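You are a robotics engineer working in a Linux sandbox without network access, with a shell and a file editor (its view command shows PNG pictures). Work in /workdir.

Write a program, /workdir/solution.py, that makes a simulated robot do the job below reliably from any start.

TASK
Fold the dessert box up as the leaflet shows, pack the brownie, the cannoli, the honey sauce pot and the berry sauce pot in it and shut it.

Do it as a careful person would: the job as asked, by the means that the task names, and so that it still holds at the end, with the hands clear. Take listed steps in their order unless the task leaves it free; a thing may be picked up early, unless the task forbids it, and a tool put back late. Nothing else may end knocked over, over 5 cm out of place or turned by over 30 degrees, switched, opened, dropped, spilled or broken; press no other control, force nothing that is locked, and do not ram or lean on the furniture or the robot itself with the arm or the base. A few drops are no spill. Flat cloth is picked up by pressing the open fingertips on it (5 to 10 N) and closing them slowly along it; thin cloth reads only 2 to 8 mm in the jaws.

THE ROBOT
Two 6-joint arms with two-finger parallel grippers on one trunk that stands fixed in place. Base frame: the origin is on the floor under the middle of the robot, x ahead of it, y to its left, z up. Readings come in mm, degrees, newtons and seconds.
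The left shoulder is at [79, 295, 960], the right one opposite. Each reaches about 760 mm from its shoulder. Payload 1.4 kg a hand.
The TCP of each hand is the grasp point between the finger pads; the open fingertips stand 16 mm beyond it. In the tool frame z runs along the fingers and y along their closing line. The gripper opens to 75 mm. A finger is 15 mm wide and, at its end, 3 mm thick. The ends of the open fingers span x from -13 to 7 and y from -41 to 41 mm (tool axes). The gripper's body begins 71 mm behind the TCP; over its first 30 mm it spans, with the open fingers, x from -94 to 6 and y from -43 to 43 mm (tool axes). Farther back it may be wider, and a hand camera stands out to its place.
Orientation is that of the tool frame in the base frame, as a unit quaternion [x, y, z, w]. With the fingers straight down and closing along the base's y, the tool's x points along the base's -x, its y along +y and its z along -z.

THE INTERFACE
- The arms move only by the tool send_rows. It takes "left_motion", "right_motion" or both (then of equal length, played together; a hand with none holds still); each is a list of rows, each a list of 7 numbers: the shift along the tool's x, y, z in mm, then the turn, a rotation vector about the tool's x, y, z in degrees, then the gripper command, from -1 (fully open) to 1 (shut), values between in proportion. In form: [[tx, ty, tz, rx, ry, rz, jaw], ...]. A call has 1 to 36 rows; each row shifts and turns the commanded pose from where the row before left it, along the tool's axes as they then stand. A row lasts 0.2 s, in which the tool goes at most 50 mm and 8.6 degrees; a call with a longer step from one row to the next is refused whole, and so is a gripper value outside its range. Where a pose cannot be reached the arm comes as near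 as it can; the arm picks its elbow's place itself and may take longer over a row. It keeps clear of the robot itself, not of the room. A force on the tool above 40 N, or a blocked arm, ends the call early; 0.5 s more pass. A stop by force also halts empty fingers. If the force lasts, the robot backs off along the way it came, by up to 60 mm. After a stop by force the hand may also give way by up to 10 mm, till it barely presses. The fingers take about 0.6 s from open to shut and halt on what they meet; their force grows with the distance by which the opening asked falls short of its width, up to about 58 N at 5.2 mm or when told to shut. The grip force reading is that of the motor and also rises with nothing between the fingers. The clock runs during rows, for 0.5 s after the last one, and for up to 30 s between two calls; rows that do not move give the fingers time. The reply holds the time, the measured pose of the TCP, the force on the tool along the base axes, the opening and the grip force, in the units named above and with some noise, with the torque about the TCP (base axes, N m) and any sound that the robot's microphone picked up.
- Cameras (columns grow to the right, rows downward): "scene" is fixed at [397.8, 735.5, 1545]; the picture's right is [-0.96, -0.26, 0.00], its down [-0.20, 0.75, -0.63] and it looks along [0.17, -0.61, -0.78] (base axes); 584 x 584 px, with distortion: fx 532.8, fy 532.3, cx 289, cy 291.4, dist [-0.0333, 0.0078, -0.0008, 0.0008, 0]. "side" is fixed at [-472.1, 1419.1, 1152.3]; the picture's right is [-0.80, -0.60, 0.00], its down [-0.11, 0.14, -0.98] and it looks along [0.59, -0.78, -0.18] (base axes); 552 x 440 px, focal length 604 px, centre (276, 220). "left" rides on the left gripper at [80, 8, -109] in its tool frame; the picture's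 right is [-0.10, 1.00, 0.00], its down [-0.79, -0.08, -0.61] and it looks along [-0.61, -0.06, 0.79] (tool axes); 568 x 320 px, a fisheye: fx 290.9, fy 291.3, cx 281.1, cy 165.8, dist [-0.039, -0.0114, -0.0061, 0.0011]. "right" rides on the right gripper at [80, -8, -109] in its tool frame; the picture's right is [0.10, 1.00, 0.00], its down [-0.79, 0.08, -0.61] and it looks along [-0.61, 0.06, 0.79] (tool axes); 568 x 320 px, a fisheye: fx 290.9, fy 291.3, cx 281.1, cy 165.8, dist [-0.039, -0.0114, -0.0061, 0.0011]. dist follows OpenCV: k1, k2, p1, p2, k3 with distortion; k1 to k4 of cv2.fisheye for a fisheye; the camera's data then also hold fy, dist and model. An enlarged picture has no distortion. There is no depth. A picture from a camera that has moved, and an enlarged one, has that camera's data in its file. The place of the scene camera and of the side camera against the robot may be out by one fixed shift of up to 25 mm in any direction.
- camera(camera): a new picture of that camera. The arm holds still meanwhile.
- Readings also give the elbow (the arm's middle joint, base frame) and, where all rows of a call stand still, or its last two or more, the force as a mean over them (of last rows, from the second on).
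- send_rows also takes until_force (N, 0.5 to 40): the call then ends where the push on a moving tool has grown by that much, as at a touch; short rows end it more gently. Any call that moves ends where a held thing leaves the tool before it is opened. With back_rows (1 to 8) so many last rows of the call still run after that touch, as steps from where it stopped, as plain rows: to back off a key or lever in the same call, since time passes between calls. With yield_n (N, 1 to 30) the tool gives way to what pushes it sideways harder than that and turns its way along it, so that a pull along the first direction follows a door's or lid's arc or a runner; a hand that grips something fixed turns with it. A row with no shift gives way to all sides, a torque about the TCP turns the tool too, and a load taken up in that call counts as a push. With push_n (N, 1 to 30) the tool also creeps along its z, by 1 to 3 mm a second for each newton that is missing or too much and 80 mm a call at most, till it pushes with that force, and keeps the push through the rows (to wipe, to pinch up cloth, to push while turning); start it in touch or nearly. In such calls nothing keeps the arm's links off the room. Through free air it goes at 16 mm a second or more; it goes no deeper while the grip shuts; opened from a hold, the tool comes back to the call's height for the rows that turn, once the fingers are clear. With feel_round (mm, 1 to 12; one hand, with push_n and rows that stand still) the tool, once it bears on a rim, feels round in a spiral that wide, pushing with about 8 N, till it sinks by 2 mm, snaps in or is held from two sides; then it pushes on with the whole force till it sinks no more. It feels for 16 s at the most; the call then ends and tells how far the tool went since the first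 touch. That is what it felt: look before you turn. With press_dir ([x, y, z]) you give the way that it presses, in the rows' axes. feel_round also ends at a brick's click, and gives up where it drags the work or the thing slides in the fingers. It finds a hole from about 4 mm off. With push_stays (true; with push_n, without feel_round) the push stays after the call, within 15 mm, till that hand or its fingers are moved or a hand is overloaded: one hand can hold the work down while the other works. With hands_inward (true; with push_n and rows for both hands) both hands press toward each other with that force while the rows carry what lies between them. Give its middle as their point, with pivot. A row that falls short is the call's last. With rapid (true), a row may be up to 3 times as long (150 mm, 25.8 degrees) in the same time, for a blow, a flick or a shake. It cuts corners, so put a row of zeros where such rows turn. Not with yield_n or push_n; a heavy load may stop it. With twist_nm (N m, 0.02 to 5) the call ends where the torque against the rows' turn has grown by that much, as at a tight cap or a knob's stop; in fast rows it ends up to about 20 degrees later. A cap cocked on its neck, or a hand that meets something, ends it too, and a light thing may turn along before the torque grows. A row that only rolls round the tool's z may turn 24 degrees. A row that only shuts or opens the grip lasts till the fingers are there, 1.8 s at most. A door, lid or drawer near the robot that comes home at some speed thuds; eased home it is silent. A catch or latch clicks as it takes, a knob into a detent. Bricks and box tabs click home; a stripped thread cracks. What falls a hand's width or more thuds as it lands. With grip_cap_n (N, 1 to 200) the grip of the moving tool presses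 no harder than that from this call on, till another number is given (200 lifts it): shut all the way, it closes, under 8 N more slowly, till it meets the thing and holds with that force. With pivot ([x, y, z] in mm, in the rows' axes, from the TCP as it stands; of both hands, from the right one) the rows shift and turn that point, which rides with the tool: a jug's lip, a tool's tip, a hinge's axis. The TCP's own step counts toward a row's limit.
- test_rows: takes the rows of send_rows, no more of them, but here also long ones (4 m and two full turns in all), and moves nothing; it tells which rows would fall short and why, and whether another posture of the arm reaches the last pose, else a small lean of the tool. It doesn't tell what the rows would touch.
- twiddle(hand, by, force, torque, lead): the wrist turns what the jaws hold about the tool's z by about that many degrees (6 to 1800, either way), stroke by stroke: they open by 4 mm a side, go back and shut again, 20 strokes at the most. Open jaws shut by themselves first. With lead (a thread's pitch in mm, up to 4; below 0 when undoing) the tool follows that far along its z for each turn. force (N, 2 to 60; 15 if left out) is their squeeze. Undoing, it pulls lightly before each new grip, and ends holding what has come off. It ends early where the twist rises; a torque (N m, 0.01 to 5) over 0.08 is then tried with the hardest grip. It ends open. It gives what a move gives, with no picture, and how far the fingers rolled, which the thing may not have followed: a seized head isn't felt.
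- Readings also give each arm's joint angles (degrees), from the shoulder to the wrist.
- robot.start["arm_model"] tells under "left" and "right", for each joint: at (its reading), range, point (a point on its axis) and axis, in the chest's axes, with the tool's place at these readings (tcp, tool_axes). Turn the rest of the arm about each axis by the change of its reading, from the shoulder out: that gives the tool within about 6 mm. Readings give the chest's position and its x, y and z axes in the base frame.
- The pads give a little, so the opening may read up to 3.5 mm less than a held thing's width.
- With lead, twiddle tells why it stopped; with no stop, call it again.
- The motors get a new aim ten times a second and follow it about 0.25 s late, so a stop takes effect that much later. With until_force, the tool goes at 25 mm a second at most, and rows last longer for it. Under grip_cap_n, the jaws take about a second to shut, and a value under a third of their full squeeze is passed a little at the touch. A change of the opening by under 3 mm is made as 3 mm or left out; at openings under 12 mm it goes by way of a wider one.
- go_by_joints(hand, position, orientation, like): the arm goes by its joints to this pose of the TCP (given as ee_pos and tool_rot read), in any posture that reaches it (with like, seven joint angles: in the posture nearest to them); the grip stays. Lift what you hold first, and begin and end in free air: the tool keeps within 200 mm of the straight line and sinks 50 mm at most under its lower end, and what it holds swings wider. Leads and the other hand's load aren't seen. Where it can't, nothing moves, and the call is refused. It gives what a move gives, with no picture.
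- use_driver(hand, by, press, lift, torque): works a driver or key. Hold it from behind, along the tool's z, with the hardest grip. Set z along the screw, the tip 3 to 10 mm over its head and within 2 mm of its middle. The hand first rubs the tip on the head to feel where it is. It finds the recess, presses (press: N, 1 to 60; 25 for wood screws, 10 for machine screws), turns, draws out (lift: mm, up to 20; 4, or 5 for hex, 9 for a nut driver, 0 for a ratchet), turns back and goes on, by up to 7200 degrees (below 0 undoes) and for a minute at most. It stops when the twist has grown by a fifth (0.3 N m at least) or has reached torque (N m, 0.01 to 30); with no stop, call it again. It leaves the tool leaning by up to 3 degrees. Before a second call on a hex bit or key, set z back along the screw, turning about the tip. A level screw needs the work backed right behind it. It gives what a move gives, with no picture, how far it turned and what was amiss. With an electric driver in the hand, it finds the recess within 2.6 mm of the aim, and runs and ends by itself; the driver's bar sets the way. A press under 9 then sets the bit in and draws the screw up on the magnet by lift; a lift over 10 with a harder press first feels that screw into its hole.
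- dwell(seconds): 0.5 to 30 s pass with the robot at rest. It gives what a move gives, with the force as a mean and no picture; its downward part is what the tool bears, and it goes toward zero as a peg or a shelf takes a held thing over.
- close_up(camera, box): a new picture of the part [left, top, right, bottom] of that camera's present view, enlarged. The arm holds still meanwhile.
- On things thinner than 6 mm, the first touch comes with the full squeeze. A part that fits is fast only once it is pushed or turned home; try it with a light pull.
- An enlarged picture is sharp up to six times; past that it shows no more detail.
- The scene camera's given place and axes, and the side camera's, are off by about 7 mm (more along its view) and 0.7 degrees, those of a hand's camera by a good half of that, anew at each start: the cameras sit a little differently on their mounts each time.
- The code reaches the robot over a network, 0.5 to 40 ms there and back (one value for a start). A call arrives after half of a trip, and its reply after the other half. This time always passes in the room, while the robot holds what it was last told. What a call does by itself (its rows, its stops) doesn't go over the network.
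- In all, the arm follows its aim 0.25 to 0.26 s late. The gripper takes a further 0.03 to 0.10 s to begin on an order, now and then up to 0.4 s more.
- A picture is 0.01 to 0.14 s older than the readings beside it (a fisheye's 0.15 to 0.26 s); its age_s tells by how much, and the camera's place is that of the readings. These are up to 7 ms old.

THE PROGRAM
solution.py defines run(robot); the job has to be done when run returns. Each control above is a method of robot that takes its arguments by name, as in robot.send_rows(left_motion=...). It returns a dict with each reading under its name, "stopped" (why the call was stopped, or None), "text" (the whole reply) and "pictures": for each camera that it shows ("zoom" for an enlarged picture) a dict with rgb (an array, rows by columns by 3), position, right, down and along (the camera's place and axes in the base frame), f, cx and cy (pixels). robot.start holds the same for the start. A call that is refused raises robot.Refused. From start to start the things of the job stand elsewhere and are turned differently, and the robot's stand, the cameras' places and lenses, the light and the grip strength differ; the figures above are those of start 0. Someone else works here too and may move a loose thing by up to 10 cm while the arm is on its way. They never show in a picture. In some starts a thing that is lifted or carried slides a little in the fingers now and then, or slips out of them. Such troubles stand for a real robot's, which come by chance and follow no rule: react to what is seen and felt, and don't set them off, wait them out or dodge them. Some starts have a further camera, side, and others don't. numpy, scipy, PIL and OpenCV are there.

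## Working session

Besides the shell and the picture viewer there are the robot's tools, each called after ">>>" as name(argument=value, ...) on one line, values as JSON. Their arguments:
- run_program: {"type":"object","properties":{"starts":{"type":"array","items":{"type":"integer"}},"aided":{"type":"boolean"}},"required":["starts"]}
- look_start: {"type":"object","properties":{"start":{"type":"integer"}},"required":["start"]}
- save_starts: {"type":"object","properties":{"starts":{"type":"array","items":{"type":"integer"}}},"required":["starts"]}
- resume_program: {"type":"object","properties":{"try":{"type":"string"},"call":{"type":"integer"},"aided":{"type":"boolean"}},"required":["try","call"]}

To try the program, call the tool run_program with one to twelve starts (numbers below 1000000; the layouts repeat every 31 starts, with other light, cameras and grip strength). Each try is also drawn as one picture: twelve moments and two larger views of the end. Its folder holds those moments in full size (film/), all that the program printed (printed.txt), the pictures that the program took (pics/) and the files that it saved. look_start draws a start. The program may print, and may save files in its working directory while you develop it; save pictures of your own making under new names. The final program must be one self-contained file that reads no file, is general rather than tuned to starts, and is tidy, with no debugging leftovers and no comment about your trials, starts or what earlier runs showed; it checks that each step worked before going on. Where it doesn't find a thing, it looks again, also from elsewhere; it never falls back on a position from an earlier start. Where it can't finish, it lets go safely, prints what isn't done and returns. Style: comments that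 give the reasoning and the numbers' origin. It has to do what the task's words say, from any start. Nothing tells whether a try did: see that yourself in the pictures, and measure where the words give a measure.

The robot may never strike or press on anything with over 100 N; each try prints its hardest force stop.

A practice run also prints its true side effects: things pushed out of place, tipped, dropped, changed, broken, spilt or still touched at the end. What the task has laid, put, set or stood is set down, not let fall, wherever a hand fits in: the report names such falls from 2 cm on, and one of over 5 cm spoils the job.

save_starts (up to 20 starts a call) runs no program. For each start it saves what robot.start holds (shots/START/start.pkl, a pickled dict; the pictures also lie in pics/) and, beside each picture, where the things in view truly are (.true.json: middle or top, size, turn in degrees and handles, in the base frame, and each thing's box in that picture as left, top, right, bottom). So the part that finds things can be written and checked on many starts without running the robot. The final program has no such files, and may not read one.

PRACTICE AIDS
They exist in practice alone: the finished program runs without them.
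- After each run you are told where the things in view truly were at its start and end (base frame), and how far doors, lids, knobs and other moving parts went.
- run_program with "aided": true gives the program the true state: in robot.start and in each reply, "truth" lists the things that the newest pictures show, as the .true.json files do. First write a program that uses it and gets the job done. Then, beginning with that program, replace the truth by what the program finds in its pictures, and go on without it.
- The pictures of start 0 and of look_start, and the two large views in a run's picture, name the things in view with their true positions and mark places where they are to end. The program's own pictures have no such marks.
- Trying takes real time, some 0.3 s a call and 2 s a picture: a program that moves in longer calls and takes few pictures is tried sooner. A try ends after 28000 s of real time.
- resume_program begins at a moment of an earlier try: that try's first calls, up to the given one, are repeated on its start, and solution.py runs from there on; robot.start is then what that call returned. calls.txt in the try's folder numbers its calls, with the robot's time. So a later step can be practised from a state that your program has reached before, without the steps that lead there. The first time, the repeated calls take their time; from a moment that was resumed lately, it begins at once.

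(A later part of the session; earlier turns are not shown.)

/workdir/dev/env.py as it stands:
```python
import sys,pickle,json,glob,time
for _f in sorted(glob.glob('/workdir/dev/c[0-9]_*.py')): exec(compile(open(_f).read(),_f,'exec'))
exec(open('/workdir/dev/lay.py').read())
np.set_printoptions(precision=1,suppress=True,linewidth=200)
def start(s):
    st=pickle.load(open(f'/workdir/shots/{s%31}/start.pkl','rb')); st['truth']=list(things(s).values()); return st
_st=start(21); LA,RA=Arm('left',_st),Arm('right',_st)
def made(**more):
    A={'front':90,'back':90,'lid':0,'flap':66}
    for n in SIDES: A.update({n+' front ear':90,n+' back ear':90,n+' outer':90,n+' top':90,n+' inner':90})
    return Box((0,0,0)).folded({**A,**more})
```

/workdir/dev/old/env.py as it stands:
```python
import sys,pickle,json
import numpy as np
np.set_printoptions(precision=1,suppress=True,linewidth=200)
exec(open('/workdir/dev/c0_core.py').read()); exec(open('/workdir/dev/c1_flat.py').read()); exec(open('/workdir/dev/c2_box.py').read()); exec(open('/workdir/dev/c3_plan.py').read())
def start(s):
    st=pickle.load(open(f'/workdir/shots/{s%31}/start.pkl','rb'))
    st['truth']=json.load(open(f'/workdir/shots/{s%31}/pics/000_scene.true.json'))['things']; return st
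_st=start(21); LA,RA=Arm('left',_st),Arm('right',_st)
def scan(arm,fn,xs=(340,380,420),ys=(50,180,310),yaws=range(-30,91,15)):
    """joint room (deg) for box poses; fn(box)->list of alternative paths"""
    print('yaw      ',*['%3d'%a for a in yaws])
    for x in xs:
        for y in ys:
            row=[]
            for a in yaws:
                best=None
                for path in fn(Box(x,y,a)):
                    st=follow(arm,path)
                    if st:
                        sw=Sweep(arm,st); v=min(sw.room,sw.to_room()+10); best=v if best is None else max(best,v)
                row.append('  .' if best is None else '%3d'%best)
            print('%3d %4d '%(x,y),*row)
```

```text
start 28: the program ran to its end; ended at 1074 s after 514 calls; force stops 0; side effects: none; picture: runs/068_start28/film.png
truly, at the start (base frame, mm): dessert box middle [427.0, 243.0, 741.0], turned -117.0 degrees; brownie middle [516.0, -93.0, 762.0], turned -97.0 degrees; dessert box inside top [431.0, 241.0, 743.0], turned -117.0 degrees; cannoli middle [591.0, -82.0, 763.0], turned -85.0 degrees; honey sauce pot middle [441.0, -60.0, 762.0], turned -89.0 degrees; berry sauce pot middle [376.0, -116.0, 762.0], turned -89.0 degrees; dessert box right front ear middle [284.0, 171.0, 741.0], turned to -0.0 degrees (shut 90.0, open 0.0); dessert box right outer wall middle [365.0, 122.0, 741.0], turned to 0.0 degrees (shut 90.0, open 0.0); dessert box right wall top middle [349.0, 90.0, 741.0], turned to 0.0 degrees (shut 90.0, open 0.0); dessert board middle [481.0, -84.0, 746.0], turned -89.0 degrees; dessert box right inner wall middle [333.0, 58.0, 741.0], turned to 0.0 degrees (shut 90.0, open 0.0); dessert box front wall middle [342.0, 286.0, 741.0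], turned to 0.0 degrees (shut 90.0, open 0.0); dessert box right back ear middle [454.0, 85.0, 741.0], turned to 0.0 degrees (shut 90.0, open 0.0); dessert box back wall middle [513.0, 199.0, 741.0], turned to -0.0 degrees (shut 90.0, open 0.0); dessert box right lid wing middle [546.0, 51.0, 741.0], turned to 0.0 degrees (shut 90.0, open 0.0); dessert box left front ear middle [401.0, 401.0, 741.0], turned to -0.0 degrees (shut 90.0, open 0.0)
truly, at the end (base frame, mm): dessert box middle [398.0, 112.0, 741.0], turned -81.0 degrees; brownie middle [516.0, -93.0, 762.0], turned -97.0 degrees; dessert box inside top [402.0, 113.0, 743.0], turned -81.0 degrees; cannoli middle [591.0, -82.0, 763.0], turned -85.0 degrees; honey sauce pot middle [441.0, -60.0, 762.0], turned -89.0 degrees; berry sauce pot middle [376.0, -116.0, 762.0], turned -89.0 degrees; dessert box left inner wall middle [367.0, 317.0, 742.0], turned to -0.1 degrees (shut 90.0, open 0.0); dessert box left front ear middle [315.0, 230.0, 773.0], turned to 0.0 degrees (shut 90.0, open 0.0); dessert box left lid wing middle [448.0, 237.0, 870.0], turned to 0.5 degrees (shut 90.0, open 0.0); dessert box left wall top middle [372.0, 282.0, 742.0], turned to 0.4 degrees (shut 90.0, open 0.0); dessert box left outer wall middle [377.0, 247.0, 742.0], turned to 0.0 degrees (shut 90.0, open 0.0); dessert box left back ear middle [464.0, 244.0, 772.0], turned to -44.1 degrees (shut 90.0, open 0.0); dessert box tuck flap middle [441.0, 119.0, 943.0], turned to 67.0 degrees (shut 90.0, open 0.0); dessert box lid middle [465.0, 122.0, 869.0], turned to -0.0 degrees (shut 90.0, open 0.0); dessert box front wall middle [334.0, 103.0, 774.0], turned to 89.4 degrees (shut 90.0, open 0.0); dessert box back wall middle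 [462.0, 122.0, 774.0], turned to 88.1 degrees (shut 90.0, open 0.0)
truly, parts that move: dessert box right front ear turns from 90 (shut) to 0 (open) degrees: -0 at the start, -0 to 172 on the way, 89.6 at the end; dessert box right outer wall turns from 90 (shut) to 0 (open) degrees: 0 at the start, -0.1 to 90.6 on the way, 89.6 at the end; dessert box right wall top turns from 90 (shut) to 0 (open) degrees: 0 at the start, -0.2 to 91.4 on the way, 89.3 at the end; dessert box right inner wall turns from 90 (shut) to 0 (open) degrees: 0 at the start, -0.1 to 117.8 on the way, 90.1 at the end; dessert box front wall turns from 90 (shut) to 0 (open) degrees: 0 at the start, 0 to 110.9 on the way, 89.4 at the end; dessert box right back ear turns from 90 (shut) to 0 (open) degrees: 0 at the start, -75.9 to 164.1 on the way, 89.6 at the end; dessert box back wall turns from 90 (shut) to 0 (open) degrees: -0 at the start, -0.1 to 161.4 on the way, 88.1 at the end; dessert box right lid wing turns from 90 (shut) to 0 (open) degrees: 0 at the start, -24.3 to 0.1 on the way, -7.9 at the end
```

```bash
cd /workdir; cat > dev/my.sh <<'E'
#!/bin/bash
# my.sh run start [from-heading]
f=/workdir/runs/$(printf %03d $1)_start$2/my.txt; echo "== $2"
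sed -n "/^# ${3:-the}/,\$p" $f | sed 's/the commanded pose is now the.*//; s/(the readings are.*//; s/\[ */[/g; s/  */ /g; s/\. / /g; s/\.\]/]/g; s/off \[-\?[01] -\?[01] -\?[01]\] //; s/ until box//; s/stopped in row/row/' | grep -v '^trying again: row' | cut -c1-${W:-130} | uniq
E
chmod +x dev/my.sh; dev/my.sh 68 0;  for s in 21 6; do dev/my.sh 68 $s 'the right wall' | head -24; done
```

```text
== 0
# the front wall
 [raise_front -8]
trying again: the front wall has not come up
 [481 248 9] off [-2 -2 0] F=0 call 47 t78
 [raise_front -7]
trying again: the front wall has not come up
 [479 248 9] off [-2 0 0] F=0 call 59 t103
 [raise_front -6]
trying again: the front wall has not come up
 [474 246 10] off [-5 -2 1] F=0 call 80 t151
 [raise_front -2]
trying again: the front wall has not come up
 [495 256 10] off [21 10 0] F=52 call 110 t222
# the tuck flap
 site (430,106,62) -7/3 n25
 release box [437 112 62] off [7 6 -0] F=52
 [438 115 61] off [1 3 -1] tuck=7 call 137 t288
 [439 119 62] off [1 4 1] tuck=69 call 157 t334
# the back wall
 [raise_back -10]
 raise_back box [438 113 64] off [-1 -6 2] B=42 tuck=66
 [433 90 72] off [-4 -23 8] B=82 lid=-0 lbe=-1 rbe=-1 call 189 t410
 [raise_back -8]
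 [429 89 71] off [-4 -1 -1] B=97 lid=-14 lbe=-43 rbe=-43 call 209 t463
# the right wall
 site (450,275,-16) 12/52 n6
 release box [456 247 14] off [-7 -4 1] F=52 B=87
 release box [451 269 -16] off [1 -6 -0] F=52
 arrange box [457 269 -15] off [7 -6 1] 
 [456 269 -16] B=86? rfe=0 rbe=89 rO=0 rT=0 rI=-0 call 259 t555
 [456 270 -16] B=82 rfe=91 rbe=89 rO=0 rT=0 rI=-0 call 272 t581
 [453 268 -16] off [-3 -0 -1] B=90 rfe=91? rbe=89? rO=48? rT=-0 rI=0 call 288 t609
 arrange box [453 268 -16] 
 [441 262 -17] off [0 -2 -0] B=90 rfe=91? rbe=89? rO=48? rT=45 rI=2 call 308 t637
 site (410,150,5) 14/32 n3
 arrange box [417 153 6] off [7 3 1] 
 !! 321 roll_side row 15 (right hand): the held thing left the tool; 
 [421 155 7] off [4 2 1] B=87 rfe=89 rbe=89 rO=51 rT=45 rI=64 call 334 t682
 !! 339 roll_side row 4 (right hand): the held thing left the tool; 
 !! 340 roll_side row 15 (right hand): the held thing left the tool; 
 !! 341 roll_side row 6 (right hand): the held thing left the tool; 
 [422 155 6] B=90 rfe=90 rbe=89 rO=86 rT=60 rI=73 call 354 t717
 !! 359 roll_side row 15 (right hand): the held thing left the tool; 
 !! 362 roll_side heard: click, click
 [425 159 7] off [3 4 1] B=90 rfe=90 rbe=90 rO=90 rT=92 rI=87 call 370 t746
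# the left wall
 release box [426 158 7] F=90
 arrange box [426 159 8] 
 [425 155 9] off [-1 -4 1] B=86 lfe=0? lbe=103 lO=0 lT=-0 lI=0 call 409 t810
 [425 155 9] B=87 lfe=99 lbe=103 lO=0 lT=-0 lI=-0 call 427 t838
 [428 152 10] off [2 -0 -0] B=88 lfe=99? lbe=103? lO=48? lT=50 lI=9 call 445 t866
 !! 450 roll_side row 15 (left hand): the force on the tool passed its limit at 40 N 
 [426 153 11] off [-2 1 1] B=88 lfe=90 lbe=90 lO=84 lT=62 lI=35 call 458 t885
 arrange box [422 151 12] off [-4 -2 1] 
 !! 471 roll_side row 5 (left hand): the held thing left the tool; 
 [421 145 11] off [-1 -6 -1] B=88 lfe=85 lbe=97 lO=34 lT=62? lI=34 call 482 t918
 !! 489 roll_side heard: click, click row 8 (left hand): the force on the tool passed its limit at 42 N 
 [422 130 9] off [1 -15 -2] B=89 lfe=90 lbe=90 lO=90 lT=92 lI=87 call 497 t944
# leaning the lid back
# packing the brownie
 site (445,130,39) 12/25 n3
 release box [438 125 41] off [-7 -5 2] F=90
 [438 125 41] call 533 t994
# packing the cannoli
 [439 125 41] call 562 t1030
# packing the honey sauce pot
 [439 125 41] call 586 t1063
# packing the berry sauce pot
 [439 125 41] call 614 t1098
# the left wing
 arrange box [438 123 41] off [-1 -2 0] 
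 [437 120 42] off [-1 -3 1] lid=0? lw=83 call 642 t1139
 [449 116 39] off [12 -4 -3] lid=0? lw=103 call 659 t1166
# the right wing
 site (435,110,-14) 20/24 n3
 release box [450 116 39] F=90
 release box [434 111 -13] F=90
 arrange box [440 110 -11] off [5 -0 3] 
 [443 112 -10] off [3 2 1] lid=0? rw=103 call 711 t1246
# lowering the lid
 site (435,170,-20) 13/35 n19
 release box [440 151 -25] off [5 -19 -5] F=90
 [434 155 -23] off [-6 4 2] lid=45 tuck=63 call 730 t1286
# shutting the lid
 [426 160 -31] off [-8 5 -8] lid=92 tuck=88 lw=102 rw=102 call 755 t1332
DONE
== 21
# the right wall
 site (420,255,-10) 11/119 n13
 release box [417 251 -10] off [-3 -4 -0] F=62 B=83
 arrange box [420 248 -11] off [-0 -7 -1] 
 [420 249 -11] B=86 rfe=-0 rbe=-44 rO=0 rT=-0 rI=0 call 161 t320
 [420 249 -11] B=82 rfe=-0 rbe=90 rO=0 rT=-0 rI=0 call 177 t347
 [421 251 -11] off [1 2 0] B=82 rfe=82 rbe=90 rO=0 rT=-0 rI=0 call 191 t373
 [425 262 -10] off [4 10 1] B=90 rfe=90 rbe=90? rO=48? rT=37 rI=13 call 207 t401
 site (410,130,5) 11/90 n2
 arrange box [413 132 6] off [3 2 1] 
 !! 220 roll_side row 15 (right hand): the held thing left the tool; 
 [418 136 6] off [5 4 0] B=87 rfe=89 rbe=89 rO=85 rT=52 rI=70 call 233 t447
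 !! 238 roll_side row 15 (right hand): the held thing left the tool; 
 !! 241 roll_side heard: click, click
 [427 140 7] off [9 4 1] B=88 rfe=90 rbe=90 rO=90 rT=81 rI=98 call 249 t476
# the left wall
 release box [426 144 8] off [-1 4 1] F=90
 arrange box [428 146 7] off [1 6 0] 
 [428 144 7] off [-0 -2 0] B=88 lfe=-1? lbe=-44 lO=-0 lT=0 lI=0 call 286 t540
 [428 143 7] B=88 lfe=-1? lbe=-44 lO=0 lT=0 lI=0 call 301 t572
 [428 142 7] B=88 lfe=-1? lbe=-44 lO=-0 lT=0 lI=0 call 316 t604
 [428 141 7] B=88 lfe=-1? lbe=-44 lO=-0 lT=0 lI=0 call 331 t636
 [428 140 7] B=88 lfe=-1? lbe=-44 lO=0 lT=0 lI=0 call 346 t668
== 6
# the right wall
 site (450,275,-16) 2/66 n25
 release box [440 266 -15] off [-10 -9 1] F=52 B=87
 arrange box [448 269 -17] off [-2 -6 -1] 
 [448 269 -17] B=87? rfe=-0 rbe=92 rO=0 rT=-0 rI=0 call 166 t338
 [449 269 -17] B=82 rfe=92 rbe=92 rO=0 rT=-0 rI=0 call 180 t364
 [444 268 -17] off [-2 1 -1] B=91 rfe=92? rbe=92? rO=48? rT=44 rI=16 call 196 t391
 site (410,130,5) 12/35 n2
 arrange box [415 133 5] off [5 3 0] 
 [417 135 6] off [2 2 1] B=86 rfe=90 rbe=90 rO=90 rT=70 rI=109 call 220 t438
 site (380,190,-1) -5/121 n60
 arrange box [385 182 -3] off [5 -8 -2] 
 [roll_side -5]
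 !! 235 roll_side heard: click, click
 [390 190 -2] off [5 8 1] B=88 rfe=90 rbe=90 rO=90 rT=92 rI=87 call 242 t485
# the left wall
 release box [388 188 -3] off [-2 -2 -1] F=90
 release box [391 189 -3] F=90
 arrange box [391 193 -1] off [1 3 1] 
 [391 193 -1] B=88 lfe=-0 lbe=-44 lO=0 lT=-0 lI=-0 call 292 t570
 [391 193 -1] B=88 lfe=-0 lbe=-44 lO=0 lT=-0 lI=-0 call 308 t602
 [391 193 -1] B=88 lfe=-0 lbe=-45 lO=0 lT=0 lI=-0 call 325 t635
 [391 193 -1] B=88 lfe=-0 lbe=-45 lO=0 lT=0 lI=-0 call 342 t668
```

```bash
cd /workdir; export OMP_NUM_THREADS=1; python3 dev/lg.py 68 21 271 283 l | cut -c1-150;  python3 dev/lg.py 68 0 396 406 l | cut -c1-150; python3 dev/lg.py 68 21 146 158 r | cut -c1-150; python3 dev/lg.py 68 21 162 173 r | cut -c1-150
```

```text
272 512 travel:922 L(101,162,59) e(-2,3,0)/0 f(0,0,0) F(1,0,2) w0 box(428,146,7)
273 513 fold_ear:1626 L(109,121,24) e(-2,3,0)/0 f(0,0,0) F(0,3,3) w0 box(428,145,7) lbe=-70
274 515 fold_ear:1628 L(43,136,23) e(-10,-6,-3)/2 f(-1,0,0) F(5,1,-3) w0 box(428,144,7) lbe=-44
275 517 fold_ear:1628 L(34,116,28) e(0,-1,1)/0 f(1,0,0) F(3,3,-3) w0 
276 519 fold_ear:1628 L(39,95,32) e(7,2,6)/1 f(1,0,0) F(3,1,-3) w0 
277 520 fold_ear:1628 L(56,76,30) e(8,4,4)/2 f(2,0,0) F(-4,3,4) w0 
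278 521 fold_ear:1628 L(56,75,31) e(9,3,5)/2 f(1,0,0) F(-2,1,4) w0 
279 531 fold_ear:1629 L(57,74,31) e(10,2,5)/2 f(1,0,0) F(-3,2,3) w0 
280 533 fold_ear:1630 L(48,145,24) e(1,0,-2)/0 f(0,0,0) F(-4,-3,2) w0 
281 538 travel:922 L(-80,123,233) e(0,0,1)/0 f(0,0,0) F(1,0,-2) w75 
396 784 fold_ear:1627 L(129,111,48) e(16,-7,23)/6 f(0,0,0) F(8,3,10) w0  lbe=-76
397 786 fold_ear:1628 L(46,142,15) e(-16,1,-11)/3 f(-1,0,0) F(5,3,-3) w0 box(422,155,10) lbe=37
398 788 fold_ear:1628 L(39,120,24) e(-2,3,-1)/1 f(1,-1,1) F(5,3,-4) w0  lbe=63
399 790 fold_ear:1628 L(43,97,30) e(5,4,4)/2 f(3,-3,1) F(2,4,-4) w0  lbe=111
400 791 fold_ear:1628 L(55,70,30) e(4,-3,4)/1 f(4,-3,-1) F(-6,2,4) w0 box(424,155,9) lbe=172
401 792 fold_ear:1628 L(55,71,29) e(5,-2,4)/1 f(4,-2,0) F(-5,2,4) w0 
402 802 fold_ear:1629 L(56,70,31) e(7,-3,5)/1 f(4,-2,0) F(-4,1,4) w0 box(425,155,9)
403 804 fold_ear:1630 L(51,144,25) e(1,-2,-1)/0 f(0,0,0) F(-4,-2,3) w0  lbe=103
404 809 travel:922 L(-78,125,234) e(0,2,2)/0 f(0,0,0) F(1,1,-2) w75 
148 297 travel:922 R(103,-162,48) e(-1,-5,-4)/0 f(0,0,0) F(-5,-4,3) w0 box(420,248,-11)
149 298 fold_ear:1626 R(111,-116,19) e(-1,-4,-4)/0 f(0,0,0) F(-6,-7,4) w0  rbe=-71
150 299 fold_ear:1627 R(113,-114,21) e(0,-2,-1)/0 f(0,0,0) F(-7,-7,4) w0  rbe=-74
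151 301 fold_ear:1628 R(44,-142,19) e(-9,-2,-7)/2 f(-1,0,0) F(4,3,-5) w0  rbe=-44
152 303 fold_ear:1628 R(34,-114,30) e(0,2,3)/1 f(0,2,0) F(4,4,-4) w0 box(420,249,-11)
153 304 fold_ear:1628 R(38,-90,37) e(6,2,10)/2 f(1,1,0) F(-2,-6,3) w0 
154 306 fold_ear:1628 R(55,-75,29) e(7,-4,2)/1 f(2,1,-1) F(-2,-8,2) w0 
155 306 fold_ear:1628 R(54,-75,28) e(6,-4,2)/1 f(2,2,-1) F(-2,-7,2) w0 
156 316 fold_ear:1629 R(52,-73,28) e(5,-2,2)/1 f(2,2,-1) F(-1,-6,2) w0 
157 318 fold_ear:1630 R(45,-147,20) e(-3,-3,-7)/1 f(0,0,0) F(2,5,-4) w0 
162 322 travel:922 R(107,-159,51) e(2,-2,0)/0 f(0,0,0) F(-5,-5,3) w0 
163 324 fold_ear:1626 R(123,-114,30) e(9,-3,8)/1 f(0,0,0) F(-5,-8,5) w0 box(419,249,-11) lfe=-1 B=83
164 324 fold_ear:1627 R(123,-114,30) e(10,-2,7)/1 f(0,0,0) F(-5,-9,5) w0  rbe=-46
165 325 fold_ear:1627 R(123,-113,29) e(9,-2,7)/1 f(0,0,0) F(-3,-9,6) w0 
166 326 fold_ear:1627 R(122,-112,29) e(8,-1,6)/1 f(0,0,0) F(5,-3,8) w0 
167 328 fold_ear:1628 R(48,-143,19) e(-7,-3,-7)/2 f(-1,0,0) F(4,4,-5) w0  B=87 rbe=32
168 330 fold_ear:1628 R(34,-116,25) e(-1,-2,-2)/0 f(0,2,0) F(4,3,-4) w0  rbe=71
169 331 fold_ear:1628 R(36,-88,37) e(3,3,9)/2 f(1,2,0) F(-2,-8,3) w0  rbe=116
170 332 fold_ear:1628 R(53,-70,29) e(4,0,2)/1 f(3,2,-1) F(-4,-9,3) w0  B=82 rbe=157
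171 333 fold_ear:1628 R(53,-72,28) e(4,-2,1)/1 f(2,2,-1) F(-3,-7,3) w0  rbe=155
172 343 fold_ear:1629 R(51,-71,28) e(3,0,1)/1 f(2,2,-1) F(-3,-7,2) w0 box(420,249,-11)
173 345 fold_ear:1630 R(44,-146,20) e(-4,-3,-6)/1 f(0,0,0) F(2,4,-4) w0  rbe=90
```

```bash
cd /workdir; for s in 1 24 9 28; do dev/my.sh 68 $s 'the right wall' | grep -v 'be=-4[0-9]' | head -22; done;  for s in 17; do dev/my.sh 68 $s | head -32; done
```

```text
== 1
# the right wall
 site (450,315,-10) 9/94 n12
 release box [448 312 -10] off [-2 -3 -0] F=60 B=83
 arrange box [452 313 -10] off [2 -2 -0] 
 [451 313 -10] B=83 rfe=-0 rbe=93 rO=0 rT=-0 rI=0 call 174 t342
 [451 313 -10] B=83 rfe=100 rbe=93 rO=0 rT=-0 rI=0 call 187 t369
 [457 328 -8] off [8 13 2] B=85 rfe=96 rbe=93? rO=49 rT=51 rI=8 call 203 t397
 site (410,130,5) 12/33 n2
 arrange box [421 133 6] off [11 3 1] 
 [423 135 6] off [2 2 0] B=86 rfe=90 rbe=90 rO=90 rT=66 rI=70 call 227 t442
 [430 138 8] off [7 3 2] B=85 rfe=90 rbe=90 rO=90 rT=62 rI=70 call 243 t470
 [440 143 9] off [10 5 1] B=85 rfe=90 rbe=90 rO=90 rT=70 rI=108 call 259 t499
 site (425,170,-7) -4/100 n60
 arrange box [430 165 -8] off [5 -5 -1] 
 [roll_side -4]
 [435 171 -7] off [5 6 1] B=85 rfe=90 rbe=90 rO=90 rT=70 rI=109 call 283 t550
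 [roll_side -5]
 !! 288 roll_side row 17 (right hand): the held thing left the tool; 
 !! 291 roll_side heard: click, click
 [439 176 -5] off [4 5 2] B=88 rfe=90 rbe=90 rO=90 rT=93 rI=86 call 299 t584
# the left wall
== 24
# the right wall
 site (420,255,-4) 11/116 n11
 release box [409 258 -3] off [-11 3 1] F=62 B=84
 arrange box [410 254 -4] off [-10 -1 0] 
 [409 253 -5] B=83 rfe=0 rbe=97 rO=0 rT=-0 rI=0 call 216 t427
 [411 255 -4] off [2 2 1] B=83 rfe=88 rbe=97 rO=0 rT=-0 rI=0 call 229 t451
 [410 261 -2] off [3 4 2] B=90 rfe=88 rbe=97? rO=48? rT=38 rI=21 call 245 t479
 site (410,130,5) 12/90 n2
 arrange box [415 135 6] off [5 5 1] 
 !! 258 roll_side row 14 (right hand): the held thing left the tool; 
 [419 139 7] off [4 3 1] B=87 rfe=88 rbe=90 rO=52 rT=51 rI=65 call 271 t524
 !! 281 roll_side row 8 (right hand): the force on the tool passed its limit at 40 N 
 [427 146 9] off [8 7 2] B=92 rfe=88 rbe=97 rO=72 rT=24 rI=74 call 289 t556
 arrange box [427 146 9] 
 [449 164 13] off [22 18 4] B=85 rfe=82 rbe=80 rO=8 rT=22 rI=71 call 311 t587
 site (435,255,-4) 11/131 n16
 arrange box [436 248 -5] off [1 -7 -1] 
 [423 247 -7] B=90 rfe=83 rbe=80? rO=48? rT=22 rI=71 call 333 t628
 site (410,130,5) 11/90 n2
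 arrange box [414 137 6] off [4 7 1] 
 [394 121 1] off [-20 -16 -5] B=85 rfe=119 rbe=78 rO=12 rT=22? rI=73 call 357 t670
== 9
# the right wall
 site (405,335,-4) 12/125 n21
 release box [394 325 -4] off [-11 -10 0] F=62 B=83
 arrange box [400 334 -4] off [-5 -1 0] 
 [400 334 -4] B=82 rfe=-0 rbe=92 rO=0 rT=-0 rI=0 call 159 t308
 [400 334 -4] B=82 rfe=103 rbe=92 rO=0 rT=-0 rI=0 call 175 t337
 [397 333 -4] B=87 rfe=102 rbe=92? rO=46 rT=48 rI=14 call 191 t365
 site (410,130,5) 11/24 n2
 arrange box [409 132 6] off [-1 2 1] 
 !! 204 roll_side row 15 (right hand): the held thing left the tool; 
 !! 207 roll_side heard: click, click
 [414 136 6] off [5 4 0] B=88 rfe=90 rbe=90 rO=90 rT=92 rI=87 call 215 t409
# the left wall
 release box [410 137 7] off [-4 1 1] F=90
 arrange box [411 141 7] off [-3 5 1] 
STOPPED it did not take in 10 tries
 release box [413 141 9] off [2 2 1] F=90
== 28
# the right wall
 site (420,335,-4) 8/88 n12
 release box [411 334 -5] off [-9 -1 -1] F=60 B=84
 arrange box [416 331 -5] off [-4 -4 -1] 
 [415 330 -5] B=85? rfe=-0 rbe=98 rO=0 rT=-0 rI=0 call 228 t479
 [416 331 -4] B=85? rfe=103 rbe=98 rO=0 rT=-0 rI=0 call 242 t506
 [413 331 -4] B=88 rfe=103? rbe=98? rO=48? rT=45 rI=5 call 258 t535
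 site (410,150,5) 12/36 n4
 arrange box [408 147 5] off [-2 -3 0] 
 !! 271 roll_side row 15 (right hand): the held thing left the tool; 
 [418 155 5] off [10 8 0] B=88 rfe=90 rbe=90 rO=90 rT=70 rI=109 call 284 t583
 site (365,190,5) -5/31 n60
 arrange box [366 190 4] 
 [roll_side -5]
 !! 299 roll_side heard: click, click
 [375 198 5] off [8 8 1] B=88 rfe=90 rbe=90 rO=90 rT=91 rI=88 call 306 t631
# the left wall
 release box [376 198 4] F=90
 release box [377 196 4] off [2 -2 -1] F=90
 arrange box [377 201 5] off [2 3 0] 
 site (410,110,4) 19/23 n2
== 17
# the front wall
 [495 194 11] off [6 -3 1] F=88 call 64 t116
# the tuck flap
 site (415,146,50) -6/2 n30
 release box [502 188 19] off [8 6 -2] F=60
 release box [415 141 50] off [-0 -5 0] F=60
 [418 150 49] off [3 9 -1] tuck=4 call 98 t194
 site (430,86,62) -1/7 n20
 release box [431 85 62] F=60
 [426 88 61] off [-5 3 -1] tuck=64 call 136 t285
# the back wall
 [raise_back -3]
 !! 143 raise_back left hand out of reach, approached as far as the arm can: row 15 (row 15: the arm would meet the other arm; sh
trying again: out of reach
 !! 144 let_go right hand out of reach, approached as far as the arm can: row 1 (row 1: the arm would meet the other arm; sho
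drawing back: out of reach
 [428 87 62] off [2 -1 1] B=-0? lid=9 tuck=50 lbe=1? rbe=0 call 147 t312
 [raise_back -5]
 !! 156 raise_back left hand out of reach, approached as far as the arm can: row 15 (row 15: the arm would meet the other arm; sh
trying again: out of reach
 !! 157 let_go right hand out of reach, approached as far as the arm can: row 1 (row 1: the arm would meet the other arm; sho
drawing back: out of reach
 [430 86 63] off [2 -1 1] B=-0? lid=7 lbe=1? rbe=0 call 160 t338
 [raise_back -8]
 !! 169 raise_back left hand out of reach, approached as far as the arm can: row 15 (row 15: the arm would meet the other arm; sh
trying again: out of reach
 !! 170 let_go right hand out of reach, approached as far as the arm can: row 1 (row 1: the arm would meet the other arm; sho
drawing back: out of reach
 [431 81 64] off [1 -5 1] B=-0? lid=7 lbe=1? rbe=0 call 173 t369
 [raise_back -10]
 !! 177 raise_back right hand out of reach, approached as far as the arm can: row 3 (row 3: the arm would meet the other arm; sho
```

```bash
cd /workdir; for s in 21 6 1 14 24 19 3 9 12 28; do dev/my.sh 68 $s 'finding' | sed '/^# the right wall/,$d' | grep -v '^#\|^found\|release\|raise_back box' | sed 's/call.*//; s/^ \[[-0-9 ]*\]//' | tr '\n' '|' ; echo; done
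```

```text
== 21| | off [-4 -2 -1] F=91 | site (385,146,50) 10/71 n2| off [1 5 0] tuck=72 | off [-2 -3 1] B=101 lid=0 lbe=-43 rbe=-43 |
== 6| | off [-2 -0 -1] F=89 | site (340,186,56) 11/26 n15| tuck=68 | off [-3 -3 1] B=101 lid=1 lbe=-44 rbe=-44 |
== 1| | off [5 0 0] F=89 | site (370,186,50) 12/30 n6| off [1 4 -1] tuck=68 | off [-3 -2 2] B=101 lid=0 lbe=-44 rbe=-44 |
== 14| | off [4 6 -1] F=0 |trying again: the front wall has not come up| off [-9 -3 0] F=0 | off [11 -1 -1] F=88 | site (430,106,62) -2/16 n23| off [4 10 -1] tuck=70 | [raise_back -9]| off [-7 -36 11] B=58 lid=1 lbe=0 rbe=0 | site (430,106,62) -2/16 n22| [raise_back -4]| off [-1 -2 1] B=101 lid=0 lbe=-45 rbe=-45 |
== 24| | off [3 2 -0] F=89 | site (370,146,50) 12/54 n3| off [1 3 0] tuck=0 | off [5 5 0] tuck=6 | off [5 2 0] tuck=67 | off [-2 -3 1] B=102 lid=-0 lbe=-45 rbe=-45 |
== 19| | !! 45 curl row 1 (left hand): the force on the tool passed its limit at 40 N | off [15 17 1] F=21 | F=89 | site (385,146,50) 11/68 n2| off [1 4 -1] tuck=70 | off [-3 -2 1] B=101 lid=0 lbe=-44 rbe=-44 |
== 3| | !! 51 curl row 9 (left hand): the force on the tool passed its limit at 40 N | off [-5 -4 0] F=31 | !! 63 curl row 5 (left hand): the force on the tool passed its limit at 40 N | off [-4 -2 0] F=31 | off [-1 6 0] F=88 | site (370,126,50) 11/81 n5| off [1 3 0] tuck=0 | off [0 2 0] tuck=67 | off [-2 -3 1] B=102 lid=-0 lbe=-45 rbe=-45 |
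== 9| | off [-3 -6 0] F=90 | site (385,146,50) 10/62 n2| off [-6 -0 0] tuck=71 | off [-3 -3 2] B=99 lid=0 lbe=-40 rbe=-40 |
== 12| | off [10 -5 0] F=88 | site (385,146,50) 5/16 n19| off [-0 2 1] tuck=72 | off [-3 -2 1] B=102 lid=-0 lbe=-45 rbe=-45 |
== 28| | F=90 | site (400,186,56) -3/18 n17| off [1 3 0] tuck=0 | site (400,146,62) -7/3 n26| off [1 5 -1] tuck=0 | off [0 3 0] tuck=0 | off [1 3 0] tuck=67 | [raise_back -10]| off [-15 -18 -2] B=101 lid=1 lbe=-42 rbe=-42 |
```

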